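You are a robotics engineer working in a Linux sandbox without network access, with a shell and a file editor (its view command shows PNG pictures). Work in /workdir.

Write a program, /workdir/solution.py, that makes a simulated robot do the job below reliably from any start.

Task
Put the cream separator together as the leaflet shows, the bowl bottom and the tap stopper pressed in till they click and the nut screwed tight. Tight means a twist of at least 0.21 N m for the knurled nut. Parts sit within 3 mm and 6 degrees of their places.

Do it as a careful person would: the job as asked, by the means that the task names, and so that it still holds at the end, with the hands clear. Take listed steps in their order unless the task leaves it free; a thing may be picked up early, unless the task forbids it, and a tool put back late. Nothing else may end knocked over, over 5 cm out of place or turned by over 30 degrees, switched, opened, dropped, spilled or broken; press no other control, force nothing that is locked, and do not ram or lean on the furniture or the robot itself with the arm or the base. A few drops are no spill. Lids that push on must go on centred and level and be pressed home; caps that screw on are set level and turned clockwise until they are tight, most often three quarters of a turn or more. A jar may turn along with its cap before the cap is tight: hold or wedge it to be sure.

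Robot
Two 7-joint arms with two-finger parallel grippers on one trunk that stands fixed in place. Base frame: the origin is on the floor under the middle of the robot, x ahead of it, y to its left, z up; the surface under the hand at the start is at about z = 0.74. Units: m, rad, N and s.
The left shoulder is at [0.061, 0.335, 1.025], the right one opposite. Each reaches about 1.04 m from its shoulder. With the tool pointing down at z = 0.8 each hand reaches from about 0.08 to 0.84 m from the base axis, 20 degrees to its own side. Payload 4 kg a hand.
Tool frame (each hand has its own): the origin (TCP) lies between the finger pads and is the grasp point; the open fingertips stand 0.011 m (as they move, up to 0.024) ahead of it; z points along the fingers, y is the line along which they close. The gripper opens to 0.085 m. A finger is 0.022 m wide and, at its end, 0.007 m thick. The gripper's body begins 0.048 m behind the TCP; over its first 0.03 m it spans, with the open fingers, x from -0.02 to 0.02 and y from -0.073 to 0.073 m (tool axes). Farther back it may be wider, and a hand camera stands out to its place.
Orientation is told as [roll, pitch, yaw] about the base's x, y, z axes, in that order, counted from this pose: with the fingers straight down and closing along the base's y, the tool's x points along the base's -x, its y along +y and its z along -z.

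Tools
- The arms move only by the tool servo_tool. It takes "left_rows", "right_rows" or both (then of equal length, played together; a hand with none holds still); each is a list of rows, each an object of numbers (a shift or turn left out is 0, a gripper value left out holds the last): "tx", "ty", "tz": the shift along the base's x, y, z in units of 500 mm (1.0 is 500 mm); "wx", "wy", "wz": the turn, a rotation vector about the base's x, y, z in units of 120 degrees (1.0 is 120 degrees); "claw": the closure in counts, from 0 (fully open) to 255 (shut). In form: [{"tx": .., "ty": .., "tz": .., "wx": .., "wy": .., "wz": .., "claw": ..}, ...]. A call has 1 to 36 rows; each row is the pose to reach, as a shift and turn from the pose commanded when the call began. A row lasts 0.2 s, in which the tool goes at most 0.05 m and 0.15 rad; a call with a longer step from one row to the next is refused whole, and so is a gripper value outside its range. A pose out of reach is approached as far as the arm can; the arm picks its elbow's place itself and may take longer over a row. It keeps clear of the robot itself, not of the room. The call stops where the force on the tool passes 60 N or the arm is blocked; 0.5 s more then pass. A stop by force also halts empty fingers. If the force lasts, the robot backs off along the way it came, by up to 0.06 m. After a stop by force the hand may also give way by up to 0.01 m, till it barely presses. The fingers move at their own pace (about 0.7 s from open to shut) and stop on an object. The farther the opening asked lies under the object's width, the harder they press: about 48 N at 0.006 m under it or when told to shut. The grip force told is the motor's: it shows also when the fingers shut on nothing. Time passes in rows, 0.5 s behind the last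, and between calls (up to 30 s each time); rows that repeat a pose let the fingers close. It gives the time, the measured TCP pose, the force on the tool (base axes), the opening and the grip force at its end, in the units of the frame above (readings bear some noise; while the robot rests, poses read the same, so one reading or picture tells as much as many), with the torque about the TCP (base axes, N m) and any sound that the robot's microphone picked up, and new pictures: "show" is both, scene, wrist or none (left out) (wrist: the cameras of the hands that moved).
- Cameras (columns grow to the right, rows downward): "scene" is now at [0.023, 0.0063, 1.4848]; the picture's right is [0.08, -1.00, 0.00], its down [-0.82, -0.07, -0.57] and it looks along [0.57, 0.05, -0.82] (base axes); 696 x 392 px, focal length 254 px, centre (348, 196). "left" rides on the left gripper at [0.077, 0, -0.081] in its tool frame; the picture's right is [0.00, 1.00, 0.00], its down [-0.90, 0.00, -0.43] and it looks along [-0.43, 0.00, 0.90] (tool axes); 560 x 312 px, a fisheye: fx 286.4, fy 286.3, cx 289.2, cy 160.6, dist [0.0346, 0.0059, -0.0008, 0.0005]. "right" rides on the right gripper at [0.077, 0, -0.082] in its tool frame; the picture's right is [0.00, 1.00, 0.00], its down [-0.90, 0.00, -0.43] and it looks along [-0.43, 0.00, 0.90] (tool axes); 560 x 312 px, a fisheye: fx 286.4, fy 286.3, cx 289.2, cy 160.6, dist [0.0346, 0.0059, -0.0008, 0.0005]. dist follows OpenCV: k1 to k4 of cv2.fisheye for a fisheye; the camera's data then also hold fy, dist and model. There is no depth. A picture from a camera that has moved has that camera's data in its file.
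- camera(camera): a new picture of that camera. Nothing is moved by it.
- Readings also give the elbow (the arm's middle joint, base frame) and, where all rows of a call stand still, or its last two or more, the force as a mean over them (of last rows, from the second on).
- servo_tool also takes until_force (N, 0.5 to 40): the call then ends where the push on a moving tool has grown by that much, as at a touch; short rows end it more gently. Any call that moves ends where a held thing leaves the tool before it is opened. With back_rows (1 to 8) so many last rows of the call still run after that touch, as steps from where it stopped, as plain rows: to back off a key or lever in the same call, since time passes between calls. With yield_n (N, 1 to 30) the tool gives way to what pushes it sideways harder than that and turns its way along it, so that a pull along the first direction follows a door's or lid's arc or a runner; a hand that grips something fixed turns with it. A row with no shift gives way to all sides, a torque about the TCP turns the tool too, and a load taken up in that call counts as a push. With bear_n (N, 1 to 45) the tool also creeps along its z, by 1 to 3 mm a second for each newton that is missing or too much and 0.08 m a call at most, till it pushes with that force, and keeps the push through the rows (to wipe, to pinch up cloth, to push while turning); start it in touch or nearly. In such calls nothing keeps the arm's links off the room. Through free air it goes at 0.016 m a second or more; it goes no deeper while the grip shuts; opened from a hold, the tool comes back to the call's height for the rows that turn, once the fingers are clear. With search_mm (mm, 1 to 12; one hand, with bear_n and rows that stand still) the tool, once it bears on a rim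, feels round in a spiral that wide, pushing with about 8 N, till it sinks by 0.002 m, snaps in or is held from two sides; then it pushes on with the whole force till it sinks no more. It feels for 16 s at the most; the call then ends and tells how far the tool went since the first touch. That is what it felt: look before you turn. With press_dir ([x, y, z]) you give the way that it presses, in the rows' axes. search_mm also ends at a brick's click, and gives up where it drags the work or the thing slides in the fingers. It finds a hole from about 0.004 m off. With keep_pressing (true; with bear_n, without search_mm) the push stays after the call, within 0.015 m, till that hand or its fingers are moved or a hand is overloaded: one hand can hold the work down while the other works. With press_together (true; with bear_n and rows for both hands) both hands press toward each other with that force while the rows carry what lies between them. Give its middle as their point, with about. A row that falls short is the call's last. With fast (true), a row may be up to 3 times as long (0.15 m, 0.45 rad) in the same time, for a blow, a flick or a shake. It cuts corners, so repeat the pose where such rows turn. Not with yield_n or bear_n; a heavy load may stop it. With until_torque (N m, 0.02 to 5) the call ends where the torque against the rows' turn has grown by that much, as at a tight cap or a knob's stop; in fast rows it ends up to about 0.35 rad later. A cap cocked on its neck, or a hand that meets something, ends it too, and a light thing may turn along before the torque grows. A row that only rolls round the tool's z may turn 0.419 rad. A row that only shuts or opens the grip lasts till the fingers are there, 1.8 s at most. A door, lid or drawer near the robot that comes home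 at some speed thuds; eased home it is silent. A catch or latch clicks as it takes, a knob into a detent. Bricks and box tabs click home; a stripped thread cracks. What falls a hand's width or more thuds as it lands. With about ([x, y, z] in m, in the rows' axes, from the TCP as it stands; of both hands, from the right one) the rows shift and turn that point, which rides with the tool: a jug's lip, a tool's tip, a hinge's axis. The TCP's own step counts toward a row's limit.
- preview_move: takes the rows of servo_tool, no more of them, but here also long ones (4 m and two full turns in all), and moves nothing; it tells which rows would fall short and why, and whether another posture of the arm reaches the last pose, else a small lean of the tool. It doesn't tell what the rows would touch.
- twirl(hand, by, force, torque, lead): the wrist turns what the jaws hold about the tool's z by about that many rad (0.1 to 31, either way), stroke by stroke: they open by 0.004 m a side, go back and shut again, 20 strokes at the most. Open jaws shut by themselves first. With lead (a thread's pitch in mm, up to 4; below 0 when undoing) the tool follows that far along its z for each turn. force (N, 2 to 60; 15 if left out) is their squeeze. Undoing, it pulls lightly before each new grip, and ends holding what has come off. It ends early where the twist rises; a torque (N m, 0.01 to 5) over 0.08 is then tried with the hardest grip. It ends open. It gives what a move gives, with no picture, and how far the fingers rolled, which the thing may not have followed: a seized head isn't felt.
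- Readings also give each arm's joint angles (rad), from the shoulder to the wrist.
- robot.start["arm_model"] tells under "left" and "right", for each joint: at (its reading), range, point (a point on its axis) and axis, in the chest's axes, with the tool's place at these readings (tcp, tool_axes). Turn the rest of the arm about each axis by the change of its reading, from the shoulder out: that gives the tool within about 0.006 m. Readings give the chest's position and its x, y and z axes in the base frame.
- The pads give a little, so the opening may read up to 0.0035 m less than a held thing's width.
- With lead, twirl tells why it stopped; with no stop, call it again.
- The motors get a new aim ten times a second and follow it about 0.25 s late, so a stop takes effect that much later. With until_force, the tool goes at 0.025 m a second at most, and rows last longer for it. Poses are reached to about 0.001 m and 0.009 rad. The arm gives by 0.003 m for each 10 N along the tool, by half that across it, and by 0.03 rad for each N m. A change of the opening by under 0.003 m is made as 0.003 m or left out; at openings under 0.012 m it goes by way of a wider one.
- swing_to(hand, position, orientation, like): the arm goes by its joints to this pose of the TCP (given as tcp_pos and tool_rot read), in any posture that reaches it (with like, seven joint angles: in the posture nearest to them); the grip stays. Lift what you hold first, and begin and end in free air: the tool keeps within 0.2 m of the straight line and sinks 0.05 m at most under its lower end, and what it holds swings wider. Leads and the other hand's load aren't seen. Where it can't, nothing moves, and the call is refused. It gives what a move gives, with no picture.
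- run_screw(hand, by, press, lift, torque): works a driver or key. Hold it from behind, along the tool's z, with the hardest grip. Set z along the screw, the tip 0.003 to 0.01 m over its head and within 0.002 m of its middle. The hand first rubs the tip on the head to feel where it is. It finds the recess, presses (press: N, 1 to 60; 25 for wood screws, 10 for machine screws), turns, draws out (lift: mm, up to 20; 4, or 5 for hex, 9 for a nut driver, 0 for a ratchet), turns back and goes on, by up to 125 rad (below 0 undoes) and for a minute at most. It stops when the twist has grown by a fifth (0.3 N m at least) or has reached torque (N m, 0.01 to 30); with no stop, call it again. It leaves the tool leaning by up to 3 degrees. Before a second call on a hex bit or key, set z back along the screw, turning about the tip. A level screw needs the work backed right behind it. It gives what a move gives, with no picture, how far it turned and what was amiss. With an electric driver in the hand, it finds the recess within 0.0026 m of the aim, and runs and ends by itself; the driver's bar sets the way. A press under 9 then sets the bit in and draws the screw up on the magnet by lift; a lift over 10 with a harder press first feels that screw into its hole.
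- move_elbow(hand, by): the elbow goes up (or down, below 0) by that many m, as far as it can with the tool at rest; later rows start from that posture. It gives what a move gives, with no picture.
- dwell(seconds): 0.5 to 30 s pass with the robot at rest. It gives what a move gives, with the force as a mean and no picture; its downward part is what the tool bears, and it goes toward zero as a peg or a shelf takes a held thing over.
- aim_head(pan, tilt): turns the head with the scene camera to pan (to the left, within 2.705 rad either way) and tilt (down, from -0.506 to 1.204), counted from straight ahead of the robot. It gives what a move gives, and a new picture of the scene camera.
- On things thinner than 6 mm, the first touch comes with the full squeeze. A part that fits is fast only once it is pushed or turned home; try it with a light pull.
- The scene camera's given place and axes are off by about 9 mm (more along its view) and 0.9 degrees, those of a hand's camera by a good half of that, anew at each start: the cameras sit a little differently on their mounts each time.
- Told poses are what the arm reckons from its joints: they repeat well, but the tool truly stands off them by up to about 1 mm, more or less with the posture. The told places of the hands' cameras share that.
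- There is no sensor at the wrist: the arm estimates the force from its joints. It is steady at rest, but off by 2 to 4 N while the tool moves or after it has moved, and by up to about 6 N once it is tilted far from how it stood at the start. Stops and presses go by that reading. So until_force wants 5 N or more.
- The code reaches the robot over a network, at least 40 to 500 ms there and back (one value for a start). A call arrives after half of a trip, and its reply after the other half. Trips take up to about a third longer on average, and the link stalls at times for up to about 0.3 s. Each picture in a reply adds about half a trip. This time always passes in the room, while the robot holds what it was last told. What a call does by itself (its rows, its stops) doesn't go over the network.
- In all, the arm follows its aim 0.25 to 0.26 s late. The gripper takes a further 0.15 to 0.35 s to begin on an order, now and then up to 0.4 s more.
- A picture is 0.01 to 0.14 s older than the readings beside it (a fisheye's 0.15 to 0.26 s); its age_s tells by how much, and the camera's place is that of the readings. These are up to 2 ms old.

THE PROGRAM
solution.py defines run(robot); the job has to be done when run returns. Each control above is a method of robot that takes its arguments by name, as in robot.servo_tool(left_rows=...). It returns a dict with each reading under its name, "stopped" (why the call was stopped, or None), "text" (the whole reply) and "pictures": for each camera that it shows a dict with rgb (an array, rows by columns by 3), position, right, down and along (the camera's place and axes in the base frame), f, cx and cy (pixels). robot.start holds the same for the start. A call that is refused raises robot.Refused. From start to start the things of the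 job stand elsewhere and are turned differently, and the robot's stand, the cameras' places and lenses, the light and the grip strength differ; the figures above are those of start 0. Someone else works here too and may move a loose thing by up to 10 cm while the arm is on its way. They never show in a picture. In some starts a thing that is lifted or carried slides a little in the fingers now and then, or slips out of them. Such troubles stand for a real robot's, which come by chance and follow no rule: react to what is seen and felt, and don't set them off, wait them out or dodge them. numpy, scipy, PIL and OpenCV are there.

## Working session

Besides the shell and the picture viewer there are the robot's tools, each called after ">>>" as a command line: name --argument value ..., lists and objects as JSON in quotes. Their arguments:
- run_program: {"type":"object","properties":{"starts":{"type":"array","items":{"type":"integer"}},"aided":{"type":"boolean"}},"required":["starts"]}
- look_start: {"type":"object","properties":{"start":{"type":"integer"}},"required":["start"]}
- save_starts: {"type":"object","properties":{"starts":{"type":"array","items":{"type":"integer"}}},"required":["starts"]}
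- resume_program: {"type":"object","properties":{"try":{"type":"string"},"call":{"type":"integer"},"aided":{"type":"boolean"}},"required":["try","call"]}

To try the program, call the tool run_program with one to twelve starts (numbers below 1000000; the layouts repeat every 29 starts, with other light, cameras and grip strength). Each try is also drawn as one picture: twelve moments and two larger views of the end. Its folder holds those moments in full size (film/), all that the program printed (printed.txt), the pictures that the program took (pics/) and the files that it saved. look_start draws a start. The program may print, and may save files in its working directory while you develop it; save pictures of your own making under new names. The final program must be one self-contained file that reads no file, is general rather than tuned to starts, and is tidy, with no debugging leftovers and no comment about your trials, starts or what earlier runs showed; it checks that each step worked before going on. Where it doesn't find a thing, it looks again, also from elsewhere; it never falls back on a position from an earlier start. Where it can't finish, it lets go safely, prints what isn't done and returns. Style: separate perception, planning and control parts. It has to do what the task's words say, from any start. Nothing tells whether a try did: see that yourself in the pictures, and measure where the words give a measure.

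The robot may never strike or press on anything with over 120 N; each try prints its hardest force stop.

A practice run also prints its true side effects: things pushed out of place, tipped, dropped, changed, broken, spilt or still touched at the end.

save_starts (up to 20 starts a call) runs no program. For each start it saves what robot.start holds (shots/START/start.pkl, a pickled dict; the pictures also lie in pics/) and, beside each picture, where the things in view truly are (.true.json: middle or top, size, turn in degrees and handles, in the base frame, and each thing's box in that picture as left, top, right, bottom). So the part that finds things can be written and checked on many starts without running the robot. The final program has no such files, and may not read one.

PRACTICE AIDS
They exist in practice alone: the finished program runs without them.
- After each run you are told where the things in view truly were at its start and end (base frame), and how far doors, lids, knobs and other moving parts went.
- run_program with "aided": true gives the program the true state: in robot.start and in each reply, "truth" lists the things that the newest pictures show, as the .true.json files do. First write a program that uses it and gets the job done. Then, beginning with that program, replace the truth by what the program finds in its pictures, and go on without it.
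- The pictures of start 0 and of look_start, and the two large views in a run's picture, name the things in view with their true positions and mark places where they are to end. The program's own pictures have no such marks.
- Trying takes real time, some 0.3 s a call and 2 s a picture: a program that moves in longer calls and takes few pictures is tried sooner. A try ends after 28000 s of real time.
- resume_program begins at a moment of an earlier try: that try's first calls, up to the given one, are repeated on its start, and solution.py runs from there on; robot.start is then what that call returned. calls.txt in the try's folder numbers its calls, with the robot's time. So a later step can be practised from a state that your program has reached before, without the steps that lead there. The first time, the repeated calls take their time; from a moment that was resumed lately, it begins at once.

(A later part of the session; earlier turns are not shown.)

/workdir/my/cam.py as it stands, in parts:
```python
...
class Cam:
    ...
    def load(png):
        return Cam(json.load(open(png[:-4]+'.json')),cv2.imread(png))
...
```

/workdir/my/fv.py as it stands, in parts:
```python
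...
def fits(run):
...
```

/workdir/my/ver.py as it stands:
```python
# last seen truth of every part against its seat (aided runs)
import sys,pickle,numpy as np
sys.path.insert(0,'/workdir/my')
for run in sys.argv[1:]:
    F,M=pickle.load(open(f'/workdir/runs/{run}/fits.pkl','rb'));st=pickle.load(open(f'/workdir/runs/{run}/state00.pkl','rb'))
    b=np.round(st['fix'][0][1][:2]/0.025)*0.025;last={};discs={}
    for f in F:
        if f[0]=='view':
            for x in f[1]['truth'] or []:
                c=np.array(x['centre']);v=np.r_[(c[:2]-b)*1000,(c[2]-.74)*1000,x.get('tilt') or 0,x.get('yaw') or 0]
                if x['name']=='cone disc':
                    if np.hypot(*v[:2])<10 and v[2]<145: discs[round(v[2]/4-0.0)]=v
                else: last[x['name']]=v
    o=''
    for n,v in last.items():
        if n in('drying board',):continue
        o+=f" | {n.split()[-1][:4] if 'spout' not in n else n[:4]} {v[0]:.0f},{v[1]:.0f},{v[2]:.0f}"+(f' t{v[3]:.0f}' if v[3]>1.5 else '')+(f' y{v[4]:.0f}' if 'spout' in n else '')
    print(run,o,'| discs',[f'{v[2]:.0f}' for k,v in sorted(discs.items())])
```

```bash
cd /workdir; cat src/c_camera.py; cat src/b_shapes.py
```

```text
# ======================================================================================
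# Perception: pictures, and fitting shapes to the edges in them
# ======================================================================================

COLOUR_WINDOWS = {  # hue in degrees, saturation, value
    TEAL: ((148, 205), (0.14, 2), (0.12, 2)),
    WOOD: ((26, 64), (0.2, 0.64), (0.3, 2)),
    RED: ((-20, 17), (0.2, 2), (0.14, 2)),
    ORANGE: ((17, 38), (0.38, 2), (0.35, 2)),
    YELLOW: ((39, 60), (0.35, 2), (0.25, 2)),
    BRASS: ((35, 80), (0.25, 2), (0.12, 2)),
    BLUE: ((208, 245), (0.3, 2), (0.2, 2)),
    WHITE: ((-99, 399), (-1, 0.25), (0.42, 2)),
    STEEL: ((-99, 399), (-1, 0.22), (0.2, 2)),
    BLACK: ((-99, 399), (-1, 2), (-1, 0.27)),
    DARK: ((-99, 399), (-1, 0.35), (-1, 0.46)),
}
DIRECTIONS = 8


class View:
    """One picture of a hand camera, with the tool's pose, the camera's mount on the tool and its colour gains."""

    def __init__(self, picture, tool, mount, gap, gains):
        self.rgb = np.ascontiguousarray(picture["rgb"]).astype(np.float32)
        self.focal = np.array([picture["f"], picture.get("fy", picture["f"])])
        self.middle = np.array([picture["cx"], picture["cy"]])
        self.distortion = np.array(picture["dist"], float)
        self.size = np.array(self.rgb.shape[1::-1])
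        self.tool, self.mount, self.gap, self.gains = tool, mount, gap, gains

    @property
    def camera(self):
        return self.tool @ self.mount

    def _bend(self, angle):
        k, square = self.distortion, angle * angle
        return 1 + square * (k[0] + square * (k[1] + square * (k[2] + square * k[3])))

    def project(self, points):
        q = self.camera.local(points)
        off_axis = np.hypot(q[..., 0], q[..., 1]) + 1e-12
        angle = np.minimum(np.arctan2(off_axis, q[..., 2]), 1.6)
        return self.middle + self.focal * q[..., :2] * (angle * self._bend(angle) / off_axis)[..., None]

    def slopes(self, points):
        """Pixels of the points, and how they change with each world coordinate (n x 2 x 3)."""
        pixels = self.project(points[:, None] + 1e-5 * np.vstack([np.zeros(3), np.eye(3)]))
        return pixels[:, 0], (pixels[:, 1:] - pixels[:, :1]).transpose(0, 2, 1) / 1e-5

    def rays(self, pixels):
        q = (np.asarray(pixels, float) - self.middle) / self.focal
        bent = np.linalg.norm(q, axis=-1, keepdims=True) + 1e-12
        angle = bent
        for _ in range(6):
            angle = bent / self._bend(angle)
        return np.concatenate([q / bent * np.sin(angle), np.cos(angle)], -1) @ self.camera.R.T

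    def at_height(self, pixels, height):
        eye, rays = self.camera.p, self.rays(pixels)
        return eye + rays * ((height - eye[2]) / np.minimum(rays[..., 2:], -1e-3))

    @cached_property
    def open_mask(self):
        """Pixels that the hand's own fingers do not cover."""
        mask = np.ones(self.size[::-1], np.uint8)
        for solid in finger_pads(self.gap) + finger_links(self.gap):
            outline = cv2.convexHull(self.project(self.tool.place(solid.corners(0.02))).astype(np.float32))
            cv2.fillConvexPoly(mask, np.round(outline).astype(np.int32), 0)
        return cv2.erode(mask, np.ones((7, 7), np.uint8), borderValue=0) > 0

    @cached_property
    def colours(self):
        """How well each pixel fits each colour, from 0 to 1 (colours x rows x columns)."""
        balanced = self.rgb / 255 * self.gains ** np.clip((250 - self.rgb) / 60, 0, 1)
        hue, saturation, value = cv2.split(cv2.cvtColor(cv2.GaussianBlur(balanced, (0, 0), 0.6), cv2.COLOR_RGB2HSV))
        channels, soft = (np.where(hue > 300, hue - 360, hue), saturation, value), (8, 0.1, 0.12)
        return np.array([np.prod([np.clip(np.minimum(c - low, high - c) / width + 0.5, 0, 1)
                                  for c, (low, high), width in zip(channels, COLOUR_WINDOWS[colour], soft)], axis=0)
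                         for colour in range(len(COLOUR_WINDOWS))], np.float16)

    @cached_property
    def edge_maps(self):
        """How near each pixel is to an edge of each direction, from 0 to 1."""
        smooth = cv2.GaussianBlur(self.rgb, (0, 0), 0.7)
        gx, gy = (cv2.Sobel(smooth, cv2.CV_32F, *order, scale=1 / 8) for order in ((1, 0), (0, 1)))
        cos, sin = (gx * gx - gy * gy).sum(2), 2 * (gx * gy).sum(2)
        energy = np.hypot(cos, sin) + 1e-6
        strength = energy / (energy + 0.6 * (smooth.mean(2) + 30))
        maps = []
        for angle in np.arange(DIRECTIONS) * 2 * np.pi / DIRECTIONS:
            agreement = np.clip((cos * np.cos(angle) + sin * np.sin(angle)) / energy * 1.6 - 0.6, 0, 1)
            maps.append(cv2.GaussianBlur(cv2.dilate((strength * agreement).astype(np.float32), None), (0, 0), 0.8))
        return np.array(maps, np.float16)

    def masked(self, hidden):
        """The same view with some more pixels counted as covered."""
        view = copy.copy(self)
        view.colours, view.edge_maps, view.open_mask = self.colours, self.edge_maps, self.open_mask & ~hidden
        return view

    def index(self, pixels):
        """Row and column of the nearest pixels; what lies outside goes to the border."""
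        column, row = np.moveaxis(np.clip(np.round(pixels), 0, self.size - 1).astype(np.intp), -1, 0)
        return row, column

    def shows(self, pixels):
        return self.open_mask[self.index(pixels)]

    def sample(self, pixels):
        pixels = pixels.astype(np.float32)
        return cv2.remap(self.rgb, pixels[..., 0], pixels[..., 1], cv2.INTER_LINEAR, borderMode=cv2.BORDER_REPLICATE)


@dataclass
class Matches:
    """Edge points of a shape, each with the way to the picture's nearest edge."""

    points: np.ndarray
    slope: np.ndarray
    miss: np.ndarray
    strength: np.ndarray
    weight: np.ndarray

    def rows(self, about):
        """How the miss shrinks with a shift and a turn of the shape."""
        return np.c_[self.slope, np.cross(self.points - about, self.slope)]

    def trust(self, reach):
        return self.weight * self.strength / (1 + (self.miss / max(0.6, reach / 3)) ** 2)


def match_edges(view, thing, reach, others=(), by_colour=False, behind_fingers=True):
    """Looks across each visible edge of the thing, up to `reach` pixels, for an edge in the picture.

    By colour, only a step from the thing's own colour to another counts: coarse, but hard to mistake.
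    """
    eye, pose = view.camera.p, thing.pose
    points, tangents, out, weight, colour = thing.shape.edges(pose.local(eye))
    points, tangents, out = pose.place(points), tangents @ pose.R.T, out @ pose.R.T
    pixels, slopes = view.slopes(points)
    keep = view.shows(pixels) if behind_fingers else np.all((pixels > 3) & (pixels < view.size - 4), axis=1)
    if by_colour:
        keep &= weight == 1
    keep &= ~hidden_by(others, points, eye)
    if not keep.any():
        return Matches(np.zeros((0, 3)), np.zeros((0, 3)), *np.zeros((3, 0)))
    points, pixels, slopes, weight = points[keep], pixels[keep], slopes[keep], weight[keep]
    along = np.einsum("nij,nj->ni", slopes, tangents[keep])
    weight = weight * np.clip(np.linalg.norm(along, axis=1) * thing.shape.spacing / 3, 0, 1)
    along = unit(along)
    across = np.c_[along[:, 1], -along[:, 0]]
    across *= np.where(np.einsum("ni,nij,nj->n", across, slopes, out[keep]) < 0, -1, 1)[:, None]
    offsets = np.arange(-reach - 1, reach + 1.01, 0.5)
    line = pixels[:, None] + offsets[:, None] * across[:, None]
    if by_colour:
        inside, outside = (sum(view.colours[(colour[keep, None], *view.index(line + k * side * across[:, None]))]
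                               .astype(np.float32) for k in (0.7, 1.7, 2.7)) / 3 for side in (-1, 1))
        contrast = 40 * np.maximum(inside - outside, 0)[:, 1:-1] ** 2
    else:
        profile = sum(view.sample(line + k * along[:, None]) for k in (-1.2, 0, 1.2)) / 3
        brightness = profile.mean((1, 2))[:, None]
        contrast = np.linalg.norm(profile[:, 2:] - profile[:, :-2], axis=2) * np.sqrt(130 / (brightness + 30))
    left, middle, right = contrast[:, :-2], contrast[:, 1:-1], contrast[:, 2:]
    offsets = offsets[2:-2]
    strength = middle ** 2 / (middle ** 2 + 14 ** 2)
    merit = (middle >= left) * (middle >= right) * strength * middle ** 0.3 * np.exp(-(offsets / reach) ** 2)
    row, best = np.arange(len(points)), merit.argmax(1)
    left, middle, right = left[row, best], middle[row, best], right[row, best]
    miss = offsets[best] + 0.25 * np.clip((right - left) / (2 * middle - left - right + 1e-6), -1, 1)
    return Matches(points, np.einsum("ni,nij->nj", across, slopes), miss,
                   strength[row, best] * (merit[row, best] > 0), weight)


def stiffness(shift, twist, axes=np.eye(3), pivot=np.zeros(3)):
    """Information matrix of a pose that is known to these deviations along and about the axes.

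    The shift is that of a pivot, which is given from the shape's centre.
    """
    matrix, lever = np.zeros((6, 6)), np.eye(6)
    for block, deviation in ((slice(0, 3), shift), (slice(3, 6), twist)):
        matrix[block, block] = axes @ np.diag(np.broadcast_to(deviation, 3) ** -2.0) @ axes.T
    lever[:3, 3:] = np.cross(pivot, np.eye(3))
    return lever.T @ matrix @ lever


def nudged(pose, step, about):
    return pose.turned(turn(step[3:]), about).shifted(step[:3])


def offset_of(pose, reference, point):
    """The shift (of a point of the shape) and the turn that lead from the reference to the pose."""
    return np.r_[pose.place(point) - reference.place(point), rotvec_of(pose.R @ reference.R.T)]


EDGE_NOISE = 1.5
SIZE_DOUBT = 0.008


def fit(thing, views, prior, reaches=(6, 4, 3, 2, 2), others=(), anchor=None, by_colour=False):
    """Moves the thing so that its edges lie on those in the views, held back by the prior.

    Its size is left in some doubt, so that a slightly wrong outline does not tell the distance.
    """
    anchor, centre = anchor or thing.pose, thing.shape.centre
    thing = thing.at(thing.pose)
    for reach in reaches:
        about = thing.centre
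        matrix = block_diag(prior, SIZE_DOUBT ** -2)
        vector = np.r_[-prior @ offset_of(thing.pose, anchor, centre), 0]
        for view in views:
            matches = match_edges(view, thing, reach, others, by_colour)
            rows = np.c_[matches.rows(about), (matches.slope * (matches.points - about)).sum(1)]
            trust = matches.trust(reach) / EDGE_NOISE ** 2
            matrix += rows.T @ (rows * trust[:, None])
            vector += rows.T @ (trust * matches.miss)
        thing.pose = nudged(thing.pose, np.linalg.solve(matrix, vector)[:6], about)
    return thing


def edge_support(thing, views, others=()):
    """How many of the thing's edge points the views bear out, and how many are visible."""
    found = total = 0.0
    for view in views:
        matches = match_edges(view, thing, 2.5, others)
        found += (matches.weight * matches.strength * np.exp(-(matches.miss / 1.5) ** 2)).sum()
        total += matches.weight.sum()
    return found, total


def calibrate(mount, views, things, priors, finger_views, reaches=(24, 16, 12, 9, 7, 5, 5, 3, 2, 2, 2)):
    """Adjusts a camera's mount, in place, along with the things that its views show.

    The fingers tie the camera to the tool; things seen from several sides do the rest.
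    """
    anchors, told = [thing.pose for thing in things], Pose(mount.p, mount.R)
    blocks = [slice(6 * k, 6 * k + 6) for k in range(1 + len(things) + len(views))]
    wobble = np.zeros((len(views), 6))
    for reach in reaches:
        matrix, vector = np.zeros((blocks[-1].stop,) * 2), np.zeros(blocks[-1].stop)

        def hold(block, information, offset):
            matrix[block, block] += information
            vector[block] -= information @ offset

        def mount_rows(view, matches):
            return -matches.rows(view.camera.p) @ np.kron(np.eye(2), view.tool.R)

        def add(rows, matches, scale=1.0):
            trust = scale * matches.trust(reach) / EDGE_NOISE ** 2
            matrix[:] += rows.T @ (rows * trust[:, None])
            vector[:] += rows.T @ (trust * matches.miss)

        hold(blocks[0], stiffness(5 * MM, 0.01), offset_of(mount, told, np.zeros(3)))
        for block, thing, prior, anchor in zip(blocks[1:], things, priors, anchors):
            hold(block, prior, offset_of(thing.pose, anchor, thing.shape.centre))
        for view in finger_views:
            fingers = Thing("fingers", Shape(finger_pads(view.gap), plain=finger_links(view.gap)), view.tool)
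            fingers.shape.spacing = 1.5 * MM
            matches = match_edges(view, fingers, reach, by_colour=reach > 4, behind_fingers=False)
            rows = np.zeros((len(matches.miss), len(vector)))
            rows[:, blocks[0]] = mount_rows(view, matches)
            add(rows, matches, 0.15 / len(finger_views))
        for k, view in enumerate(views):
            own = blocks[1 + len(things) + k]
            hold(own, stiffness(0.3 * MM, 0.001), wobble[k])
            told_tool, view.tool = view.tool, nudged(view.tool, wobble[k], view.tool.p)
            for block, thing in zip(blocks[1:], things):
                matches = match_edges(view, thing, reach, [t for t in things if t is not thing], reach > 4)
                rows = np.zeros((len(matches.miss), len(vector)))
                rows[:, blocks[0]] = mount_rows(view, matches)
                rows[:, block] = matches.rows(thing.centre)
                rows[:, own] = -matches.rows(view.tool.p)
                add(rows, matches)
            view.tool = told_tool
        step = np.linalg.solve(matrix, vector).reshape(-1, 6)
        moved = nudged(mount, step[0], mount.p)
        mount.p, mount.R = moved.p, moved.R
        for thing, change in zip(things, step[1:]):
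            thing.pose = nudged(thing.pose, change, thing.centre)
        wobble += step[1 + len(things):]
        for view in (*views, *finger_views):
            vars(view).pop("open_mask", None)
    return wobble


# ======================================================================================
# Shapes of the parts, the fixtures and the gripper (millimetres)
# ======================================================================================

TEAL, WOOD, RED, ORANGE, YELLOW, BRASS, BLUE, WHITE, STEEL, BLACK, DARK = range(11)


def rod(colour, radius, start, end):
    start, end = np.array(start, float), np.array(end, float)
    length = np.linalg.norm(end - start)
    return Lathe(colour, [(0, 0), (radius, 0), (radius, length), (0, length)],
                 Pose(start * MM, turn(swing(UP, end - start))))


DISC_PEGS = list(itertools.product((-132, -44), (90, 0, -90)))
NECKED_PEG = (44, 0)

SHAPES = {
    "bowl bottom": Shape([
        Lathe(STEEL, [(0, 11), (5.3, 11), (5.3, 1.9), (7.2, 0, .5), (37, 0, .6), (37, 10, .6), (30.2, 10),
                      (30.2, 12, .3), (28.5, 14, .6), (6.3, 14), (6.3, 75, .5), (6.6, 75.2), (6.6, 87.5),
                      (4.8, 90, .6), (0, 90)])]),
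    "rubber ring": Shape([Lathe(RED, [(30.7, 0), (36.1, 0), (35.9, 5.4), (30.6, 5.6)])]),
    "milk distributor": Shape([
        Lathe(BRASS, [(7.2, 2), (9.3, 0), (27, 0), (27, 1.4), (14, 16.8, .3), (10.4, 16.8), (10.4, 48, .6),
                      (9, 50), (7.1, 50, .8)])]),
    "cone disc": Shape([
        Lathe(STEEL, [(11, 15.4), (13.5, 14.8), (27.4, 0), (28, 1.7), (14.6, 16.5, .8), (10.9, 16.7, .8)])]),
    "necked disc": Shape([
        Lathe(BLUE, [(10.7, 15.8), (13.5, 14.6), (27.2, 0), (28, 1.3), (14.3, 15.7), (14.4, 28.2, .3),
                     (10.9, 28.6, .6)])]),
    "bowl hood": Shape([
        Lathe(STEEL, [(7, 59), (16, 57), (16, 47), (32, 29), (32, 0, .5), (35.9, 0, .5), (36, 30.7, .6),
                      (19.4, 48.1, .4), (19.6, 61.5, .8), (7, 61.5, 1)])]),
    "knurled nut": Shape([Lathe(BRASS, [(6.9, 2), (8.6, 0, 1), (15.7, 0, .6), (16.1, 13, .6), (6.9, 13, 1)])]),
    "skim milk spout": Shape([
        Lathe(WHITE, [(27.7, 63.8), (51, 36), (50.6, 0), (54, 0), (54, 6), (58.5, 6.2), (58.8, 67.9, .3),
                      (54.9, 67.4, .4), (55.5, 37), (27.6, 67, .3)]),
        rod(WHITE, 8, (57, 0, 46), (127.3, 0, 36))], symmetric=False),
    "cream spout": Shape([
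        Lathe(YELLOW, [(23.2, 20), (51, 8), (51, 0), (54, 0), (54, 6), (58.3, 6), (58.7, 35.7, .3), (55, 35, .4),
                       (55, 10), (22.5, 23, .3)]),
        rod(YELLOW, 8, (57, 0, 20), (117, 0, 12))], symmetric=False),
    "float chamber": Shape([
        Lathe(STEEL, [(3.6, 7), (51, 7), (50.5, 0), (54, 0), (54, 6), (58, 6), (58.8, 39.8, .5), (56.2, 38.5, .6),
                      (55.4, 26, .4), (28.5, 14.4, .4), (27.2, 10.7, .3), (3.4, 11, 1)])]),
    "milk float": Shape([
        Lathe(ORANGE, [(0, 0), (23, 0), (24.8, 3), (25, 10.6), (22.4, 14.2, .2), (6.6, 15), (6, 24.2, .3),
                       (0, 24.2)])]),
    "milk tank": Shape([
        Lathe(STEEL, [(0, 4), (51, 4), (50.5, 0), (54, 0), (54, 6), (57.2, 6), (84.2, 38.6, .4), (87.6, 92.6, .6),
                      (86.2, 92.5, .6), (83, 39.2, .4), (57, 8.4, .4), (0, 8.4)]),
        Lathe(BRASS, [(6.8, 8.4), (12.4, 8.4, .6), (12.6, 25.6, .5), (7.9, 26.4, .5), (6.8, 24)])]),
    "tap stopper": Shape([
        Lathe(WHITE, [(0, 0.4), (4.4, 0.4), (5.9, 3), (6, 88.3), (0, 88.3)]),
        Lathe(DARK, [(0, 88.3), (12.6, 88.3), (12.6, 104), (0, 104)])]),
    "base": Shape([
        Lathe(RED, [(0, 10), (59, 10), (46.2, 29.6), (45.8, 64.8), (60.4, 79), (61, 97.4, .3), (55.2, 95.9, .6),
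                    (55, 89.5, .2), (0, 89.5)]),
        Box(RED, (-74.1, -69, 2), (74.1, 69, 9.2))],
        plain=[rod(RED, 18, (40, 0, 58), (76, 0, 58)), rod(STEEL, 7, (76, 0, 58), (89, 0, 58)),
               rod(STEEL, 5, (83, 0, 58), (83, 48, 78)), rod(WOOD, 10, (88, 48, 78), (135, 48, 78)),
               rod(STEEL, 5, (0, 0, 88), (0, 0, 100))], symmetric=False),
    "board": Shape(
        [Box(WOOD, (-171.8, -129.3, 0.8), (171.8, 129.3, 10))],
        plain=[rod(WOOD, 16, (132, -90, 10), (132, -90, 40)),
               Box(WOOD, (5, -79, 10), (83, -71, 20)), Box(WOOD, (5, -109, 10), (83, -101, 20)),
               *(rod(WOOD, 9, (x, y, 10), (x, y, 36)) for x, y in (*DISC_PEGS, NECKED_PEG))], symmetric=False),
    "leaflet": Shape(
        [Box(WHITE, (0, -214, 0), (4, 214, 315), Pose(R=turn_y(29 * DEG)))],
        plain=[Box(WHITE, (x, -214, 0), (200, 214, 1.7 * x)) for x in (20, 50, 90, 150)], symmetric=False),
}

PAD_LENGTH = 37.5 * MM
MAX_GAP = 85 * MM


def fingertip(gap):
    """How far the fingertips stand ahead of the TCP at an opening; they swing on 56.7 mm links."""
    return np.sqrt(56.7 ** 2 - (37 - (MAX_GAP - gap) / MM / 2) ** 2) * MM - 32.3 * MM


def finger_pads(gap):
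    half, tip = gap / 2 / MM, fingertip(gap) / MM
    return [Box(BLACK, (-11, side * (half + 0.2), tip - PAD_LENGTH / MM), (11, side * (half + 6.6), tip), crease=0.7)
            for side in (-1, 1)]


def finger_links(gap):
    """The backs of the fingers and the links that carry them."""
    half, tip = gap / 2 / MM, fingertip(gap) / MM
    solids = []
    for side in (-1, 1):
        solids.append(Box(BLACK, (-9.5, side * (half + 6), tip - 40), (9.5, side * (half + 14), tip - 6)))
        for width, start, end in ((19.5, (half + 7, tip - 45), (12.7, -81)),
                                  (15, (half + 7, tip - 43), (half + 26, tip - 50)),
                                  (15, (half + 26, tip - 50), (63 + half / 14, tip - 97))):
            start, end = (np.array([0, side * y, z]) for y, z in (start, end))
            frame = Pose(start * MM, turn(swing(UP, end - start)))
            solids.append(Box(BLACK, (-width, -6, -5), (width, 6, np.linalg.norm(end - start) + 5), frame))
    return solids


HAND_BODY = [
    Box(BLACK, (-16, -26, -100), (16, 26, -48)),
    Box(BLACK, (-20, -42, -100), (20, 42, -66)),
    rod(BLACK, 39, (0, 0, -150), (0, 0, -98)),
    Box(BLACK, (-56, -19, -124), (-27, 19, -81)),
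    Box(BLACK, (63, -16, -118), (101, 16, -81)),
    Box(WHITE, (35, -46, -165), (86, 46, -123)),
    rod(WHITE, 48, (0, 0, -350), (0, 0, -150)),
]
```

```bash
cd /workdir; python3 my/ver.py $(ls runs | grep -E '^03[89]_'); python3 - <<'E'
import sys,pickle,numpy as np
sys.path.insert(0,'/workdir/my')
F,M=pickle.load(open('/workdir/runs/039_start3001/fits.pkl','rb'))
for f in F:
    if f[0]=='view' and (140<f[1]['n']<180 or 1020<f[1]['n']<1070):
        for x in f[1]['truth'] or []:
            if x['name']=='rubber ring': print(f[1]['n'],x['centre'],x.get('size'),x.get('tilt'))
E
```

```text
038_start2060  | ring -1,0,105 | dist 0,0,131 | disc 0,0,149 | hood 1,0,138 | skim 0,35,125 y-90 | crea -21,8,170 y-90 | cham 0,0,201 | tank 0,0,260 | floa 0,0,204 | bott 0,0,137 | discs ['119', '123', '127', '131', '135', '139']
038_start2065  | ring -0,0,105 | dist -0,1,131 | disc -0,0,149 | hood -1,0,138 | skim -1,35,125 y-90 | crea -22,7,170 y-89 | cham -0,0,201 | tank -0,0,260 | floa -0,0,204 | bott -0,0,137 | discs ['119', '123', '127', '131', '135', '139']
038_start2069  | ring 0,0,105 | dist 0,0,131 | disc -1,0,149 | hood 0,0,138 | skim 1,35,125 y-90 | crea -21,7,170 y-89 | cham 1,0,201 | tank 0,0,260 | floa 0,0,204 | bott 0,0,137 | discs ['119', '123', '127', '131', '135', '139']
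038_start2070  | ring -0,-1,105 | dist -0,0,131 | disc -0,0,149 | hood -0,0,138 | skim 1,34,125 y-91 | crea -21,6,170 y-90 | cham -0,-1,201 | tank -0,-1,260 | floa -1,0,204 | bott -0,0,137 | discs ['119', '123', '127', '131', '135', '139']
038_start2073  | ring 0,0,105 | dist 0,0,131 | disc 0,0,149 | hood -1,0,138 | skim 0,35,125 y-89 | crea -21,8,170 y-92 | cham 1,1,201 | tank 0,1,260 | floa 2,1,204 | bott 0,0,137 | nut 0,0,175 | stop 0,1,277 | discs ['119', '123', '127', '131', '135', '139']
038_start2074  | ring 0,0,105 | dist 1,0,131 | disc 0,0,149 | hood 1,0,138 | skim 0,34,125 y-90 | crea -21,7,170 y-90 | cham 1,0,201 | tank 0,0,260 | floa 0,0,204 | bott 0,0,137 | discs ['119', '123', '127', '131', '135', '139']
038_start2078  | ring -0,-1,105 | dist -0,0,131 | disc -0,0,149 | hood -0,0,138 | skim -0,34,125 y-90 | crea -20,8,170 y-90 | cham -0,-1,201 | tank -0,-1,260 | floa -0,0,204 | bott -0,0,137 | discs ['119', '123', '127', '131', '135', '139']
038_start2080  | ring -1,-1,105 | dist 1,0,131 | disc 0,1,149 | hood 1,0,138 | skim 0,34,125 y-89 | crea -20,8,170 y-91 | cham 0,1,201 | tank 0,0,260 | floa 0,0,204 | bott 0,0,137 | nut 0,0,175 | discs ['119', '123', '127', '131', '135', '139']
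038_start2084  | ring 0,0,105 | dist 0,0,131 | disc 0,1,149 | hood 0,0,138 | skim 1,34,125 y-91 | crea -21,7,170 y-90 | cham 0,0,201 | tank 0,-1,260 | floa 0,-1,204 | bott 0,0,137 | discs ['119', '123', '127', '131', '135', '139']
038_start2085  | ring 0,0,105 | dist 0,0,131 | disc 0,0,149 | hood 0,-1,138 | skim 0,35,125 y-90 | crea -21,7,170 y-90 | cham 0,0,201 | tank 0,-1,260 | floa -1,0,204 | bott 0,0,137 | nut 0,0,175 | discs ['119', '123', '127', '131', '135', '139']
038_start2086  | ring 0,0,105 | dist 0,1,131 | disc 0,1,149 | hood 0,0,138 | skim 1,35,125 y-90 | crea -21,7,170 y-89 | cham 1,-1,201 | tank 1,0,260 | floa 1,0,204 | bott 0,0,137 | discs ['119', '123', '127', '131', '135', '139']
038_start2087  | ring -0,0,105 | dist -0,0,131 | disc -0,0,149 | hood -0,0,138 | skim -0,34,125 y-90 | crea -20,7,170 y-90 | cham -139,400,20 | tank 156,359,46 | floa -134,25,12 | bott -0,0,137 | discs ['119', '123', '127', '131', '135', '139']
039_start3001  | ring 0,0,105 | dist 0,0,131 | disc 0,0,149 | hood 0,-1,138 | skim 1,35,125 y-90 | crea -20,7,170 y-90 | cham 1,1,201 | tank 0,1,260 | floa 0,0,204 | bott 0,0,137 | nut 0,0,175 | discs ['119', '123', '127', '131', '135', '139']
039_start3002  | ring 0,0,105 | dist 0,-1,131 | disc 0,0,149 | hood 0,0,138 | skim 1,35,125 y-90 | crea -21,8,170 y-90 | cham 1,1,201 | tank 1,0,260 | floa 0,0,204 | bott 0,0,137 | discs ['119', '123', '127', '131', '135', '139']
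039_start3003  | ring -0,1,105 | dist -0,0,131 | disc -0,0,149 | hood -0,0,138 | skim -0,34,125 y-90 | crea -21,8,170 y-90 | cham -0,-1,201 | tank -1,0,260 | floa -1,0,204 | bott -0,0,137 | discs ['119', '123', '127', '131', '135', '139']
039_start3004  | ring -1,0,105 | dist -0,0,131 | disc -1,0,149 | hood -1,0,138 | skim -0,35,125 y-91 | crea -21,8,170 y-89 | cham -0,1,201 | tank -0,0,260 | floa -1,-1,204 | bott -0,0,137 | discs ['119', '123', '127', '131', '135', '139']
039_start3005  | ring -9,-392,22 | dist 143,-444,25 | disc -13,-302,36 | hood 75,-298,41 | skim 95,150,34 y-6 | crea -166,135,18 y7 | cham -105,355,20 | tank 169,373,46 | floa -117,-118,12 | bott 172,-58,21 t111 | discs []
039_start3006  | ring -0,0,105 | dist -0,-1,131 | disc -0,-1,149 | hood -0,-1,138 | skim -0,35,125 y-90 | crea -21,7,170 y-89 | cham 1,0,201 | tank 1,0,260 | floa -0,1,204 | bott -0,0,137 | discs ['119', '123', '127', '131', '135', '139']
039_start3007  | ring -0,0,105 | dist -1,0,131 | disc -1,0,149 | hood -1,-1,138 | skim -0,34,125 y-90 | crea -21,7,170 y-90 | cham 1,-1,201 | tank -0,0,260 | floa -0,0,204 | bott -0,0,137 | discs ['119', '123', '127', '131', '135', '139']
039_start3008  | ring 0,0,105 | dist 0,0,131 | disc 0,1,149 | hood 0,0,138 | skim 0,35,125 y-90 | crea -21,7,170 y-90 | cham 0,1,201 | tank 0,0,260 | floa 0,-1,204 | bott 0,0,137 | nut 0,0,175 | discs ['119', '123', '127', '131', '135', '139']
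039_start3009  | ring 0,0,105 | dist 0,0,131 | disc 0,0,149 | hood 0,0,138 | skim 1,35,125 y-91 | crea -20,7,170 y-90 | cham 1,0,201 | tank 0,-1,260 | floa 0,0,204 | bott 0,0,137 | discs ['119', '123', '127', '131', '135', '139']
039_start3010  | ring 0,0,105 | dist 0,0,131 | disc 0,1,149 | hood 0,0,138 | skim 1,35,125 y-90 | crea -21,8,170 y-90 | cham 0,-1,201 | tank 0,0,260 | floa 0,0,204 | bott 0,0,137 | nut 0,0,175 | discs ['119', '123', '127', '131', '135', '139']
039_start3011  | ring 0,-1,105 | dist 1,0,131 | disc 0,0,149 | hood 0,0,138 | skim 0,35,125 y-90 | crea -20,7,170 y-89 | cham 1,0,201 | tank 1,-1,260 | floa 0,-1,204 | bott 0,0,137 | discs ['119', '123', '127', '131', '135', '139']
039_start3012  | ring 0,-1,105 | dist 0,0,131 | disc 1,0,149 | hood 0,0,138 | skim 1,34,125 y-90 | crea -21,7,170 y-90 | cham 0,-1,201 | tank 0,0,260 | floa 0,0,204 | bott 0,0,137 | discs ['119', '123', '127', '131', '135', '139']
144 [0.674, 0.05, 0.846] [0.072, 0.072, 0.005] 2
148 [0.674, 0.05, 0.846] [0.072, 0.072, 0.005] 2
151 [0.674, 0.05, 0.846] [0.072, 0.072, 0.005] 2
154 [0.674, 0.05, 0.846] [0.072, 0.072, 0.005] 2
158 [0.674, 0.05, 0.846] [0.072, 0.072, 0.005] 2
161 [0.674, 0.05, 0.846] [0.072, 0.072, 0.005] 2
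164 [0.674, 0.05, 0.846] [0.072, 0.072, 0.005] 2
167 [0.674, 0.05, 0.846] [0.072, 0.072, 0.005] 2
170 [0.674, 0.05, 0.846] [0.072, 0.072, 0.005] 2
173 [0.674, 0.05, 0.846] [0.072, 0.072, 0.005] 2
176 [0.674, 0.05, 0.846] [0.072, 0.072, 0.005] 2
1022 [0.674, 0.05, 0.846] [0.072, 0.072, 0.005] 2
1025 [0.674, 0.05, 0.846] [0.072, 0.072, 0.005] 2
1028 [0.674, 0.05, 0.846] [0.072, 0.072, 0.005] 2
1031 [0.674, 0.05, 0.846] [0.072, 0.072, 0.005] 2
1034 [0.674, 0.05, 0.846] [0.072, 0.072, 0.005] 2
1038 [0.674, 0.05, 0.846] [0.072, 0.072, 0.005] 2
1043 [0.674, 0.05, 0.846] [0.072, 0.072, 0.005] 2
1046 [0.674, 0.05, 0.846] [0.072, 0.072, 0.005] 2
1053 [0.674, 0.05, 0.846] [0.072, 0.072, 0.005] 2
1056 [0.674, 0.05, 0.846] [0.072, 0.072, 0.005] 2
1059 [0.674, 0.05, 0.846] [0.072, 0.072, 0.005] 2
1062 [0.674, 0.05, 0.846] [0.072, 0.072, 0.005] 2
1065 [0.674, 0.05, 0.846] [0.072, 0.072, 0.005] 2
1069 [0.674, 0.05, 0.846] [0.072, 0.072, 0.005] 2
```

```bash
cd /workdir; grep -h "rubber ring: seen" runs/0{2,3}*/log.txt | awk '{print}' | sed 's/.*seen at//' | awk '{printf "%s;", $0} END{print ""}' | cut -c1-6000; grep -n "rubber ring" src/f_planning.py src/d_search.py
```

```text
 [-1.  -0.2 -0.3] tilt 1.9 yaw -0.0 score 0.57; [-3.2 -0.1  0.3] tilt 0.2 yaw -0.0 score 0.54; [-3.2 -0.1  2. ] tilt 3.2 yaw -0.0 score 0.62; [-2.6 -3.5  2.7] tilt 2.0 yaw 0.0 score 0.59; [-2.6 -3.4  2.6] tilt 2.6 yaw 0.0 score 0.64; [-1.  -0.3  0.1] tilt 0.4 yaw 0.0 score 0.65; [-0.  -0.8  0.5] tilt 1.6 yaw 0.0 score 0.57; [-0.  -0.5  0.5] tilt 1.5 yaw 0.0 score 0.63; [ 0.  -0.6 -0.1] tilt 0.6 yaw -0.0 score 0.77; [ 0.5 -0.8  0.4] tilt 1.2 yaw -0.0 score 0.71; [0.1 0.  0.2] tilt 1.6 yaw 0.0 score 0.68; [-0.2  0.3 -0.9] tilt 0.8 yaw 0.0 score 0.71; [-0.5  0.3  0.6] tilt 1.0 yaw 0.0 score 0.67; [-1.  -0.7 -0.3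] tilt 1.5 yaw -0.0 score 0.57; [ 0.3 -0.6  0.3] tilt 0.2 yaw -0.0 score 0.72; [-1.4 -0.4  0.5] tilt 2.4 yaw 0.0 score 0.57; [-0.5 -0.3 -0.8] tilt 0.8 yaw -0.0 score 0.69; [-0.6 -0.4 -0.1] tilt 0.7 yaw -0.0 score 0.78; [ 0.1 -1.2  0.5] tilt 0.2 yaw -0.0 score 0.69; [-0.7  0.1  0.8] tilt 2.0 yaw -0.0 score 0.58; [ 0.4 -0.7  0.7] tilt 1.2 yaw 0.0 score 0.61; [-0.4 -0.3  0.1] tilt 0.8 yaw 0.0 score 0.70; [-0.4 -0.8  0.9] tilt 2.0 yaw 0.0 score 0.64; [-1.7  2.1  1.2] tilt 1.0 yaw 0.0 score 0.53; [-1.4  1.2  4. ] tilt 0.9 yaw 0.0 score 0.50; [-0.5 -0.6  1. ] tilt 0.8 yaw 0.0 score 0.68; [-0.2 -0.3 -0.1] tilt 0.1 yaw 0.0 score 0.73; [-0.3  0.1  0.3] tilt 1.6 yaw -0.0 score 0.67; [-0.8  0.   0.6] tilt 0.4 yaw 0.0 score 0.71; [-0.6 -0.5 -0. ] tilt 0.6 yaw 0.0 score 0.62; [ 0.5 -0.3  0.1] tilt 0.2 yaw -0.0 score 0.68; [ 0.4 -0.3 -0.5] tilt 1.3 yaw -0.0 score 0.77; [-0.5 -0.3 -0.2] tilt 0.7 yaw 0.0 score 0.72; [ 0.3 -0.5  0.4] tilt 0.1 yaw -0.0 score 0.64; [-0.2 -0.9  0.3] tilt 0.1 yaw 0.0 score 0.72; [ 0.  -0.7 -0.1] tilt 1.3 yaw 0.0 score 0.66; [-0.2 -0.1 -0.1] tilt 0.5 yaw -0.0 score 0.75; [-0.5 -0.  -0.5] tilt 0.5 yaw 0.0 score 0.71; [ 0.4 -0.   0.2] tilt 2.2 yaw 0.0 score 0.59; [-0.4 -0.3  0.4] tilt 0.9 yaw -0.0 score 0.61; [ 0.4 -0.3  0.3] tilt 1.8 yaw -0.0 score 0.56; [-0.2 -0.7 -0.1] tilt 0.7 yaw 0.0 score 0.70; [-0.4 -0.9 -0.3] tilt 1.4 yaw 0.0 score 0.66; [ 0.4 -0.7  0.1] tilt 0.3 yaw -0.0 score 0.78; [ 0.1  0.1 -0.2] tilt 1.6 yaw 0.0 score 0.60; [-0.4 -0.1  0. ] tilt 1.0 yaw -0.0 score 0.65; [-0.8 -0.  -0.1] tilt 0.3 yaw 0.0 score 0.68; [-0.7  0.2  0.1] tilt 0.8 yaw -0.0 score 0.67; [-0.7 -0.6  1.1] tilt 2.0 yaw 0.0 score 0.66; [-0.4 -0.9  0. ] tilt 0.7 yaw 0.0 score 0.72; [-0.5  0.   0.3] tilt 0.2 yaw 0.0 score 0.65; [-0.5  0.2 -0.5] tilt 0.8 yaw 0.0 score 0.56; [-0.  -0.9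  0.1] tilt 1.2 yaw 0.0 score 0.68; [-0.2 -0.2  0. ] tilt 1.2 yaw -0.0 score 0.60; [ 0.4 -0.2 -0.8] tilt 1.2 yaw -0.0 score 0.74; [-0.4 -0.5 -0.5] tilt 0.8 yaw 0.0 score 0.58; [-0.4 -0.5  0.1] tilt 0.7 yaw -0.0 score 0.73; [ 0.4 -0.6  0.1] tilt 0.9 yaw 0.0 score 0.73; [-0.1 -0.2  3.6] tilt 0.9 yaw -0.0 score 0.42; [-0.5 -0.4  3.4] tilt 1.7 yaw 0.0 score 0.50; [ 0.1 -0.5  1.8] tilt 4.7 yaw 0.0 score 0.57; [-0.6 -0.5 -0.3] tilt 0.6 yaw -0.0 score 0.67; [ 0.3  0.1 -0.9] tilt 1.8 yaw -0.0 score 0.74; [-0.2  0.   0.1] tilt 1.3 yaw -0.0 score 0.63; [ 0.5 -0.2  0.1] tilt 0.5 yaw -0.0 score 0.71; [ 0.1 -0.4 -0. ] tilt 0.4 yaw -0.0 score 0.73; [ 0.  -0.6 -0.2] tilt 1.1 yaw 0.0 score 0.70; [ 0.3 -0.2 -0.1] tilt 0.2 yaw -0.0 score 0.78; [-0.4 -0.9  0.2] tilt 1.7 yaw 0.0 score 0.65; [ 0.  -0.6 -0.4] tilt 1.3 yaw 0.0 score 0.75; [-0.2 -0.6 -0. ] tilt 0.6 yaw -0.0 score 0.73;
src/f_planning.py:101:    "rubber ring": Part(102, (*wall_grips(33.3, 5.4, (0.6, 5.6), 15, (0, 24, 36, 42, 48, 55, 62)),
src/f_planning.py:135:STEPS = ("bowl bottom", "rubber ring", "milk distributor", *["cone disc"] * 6, "necked disc", "bowl hood",
```

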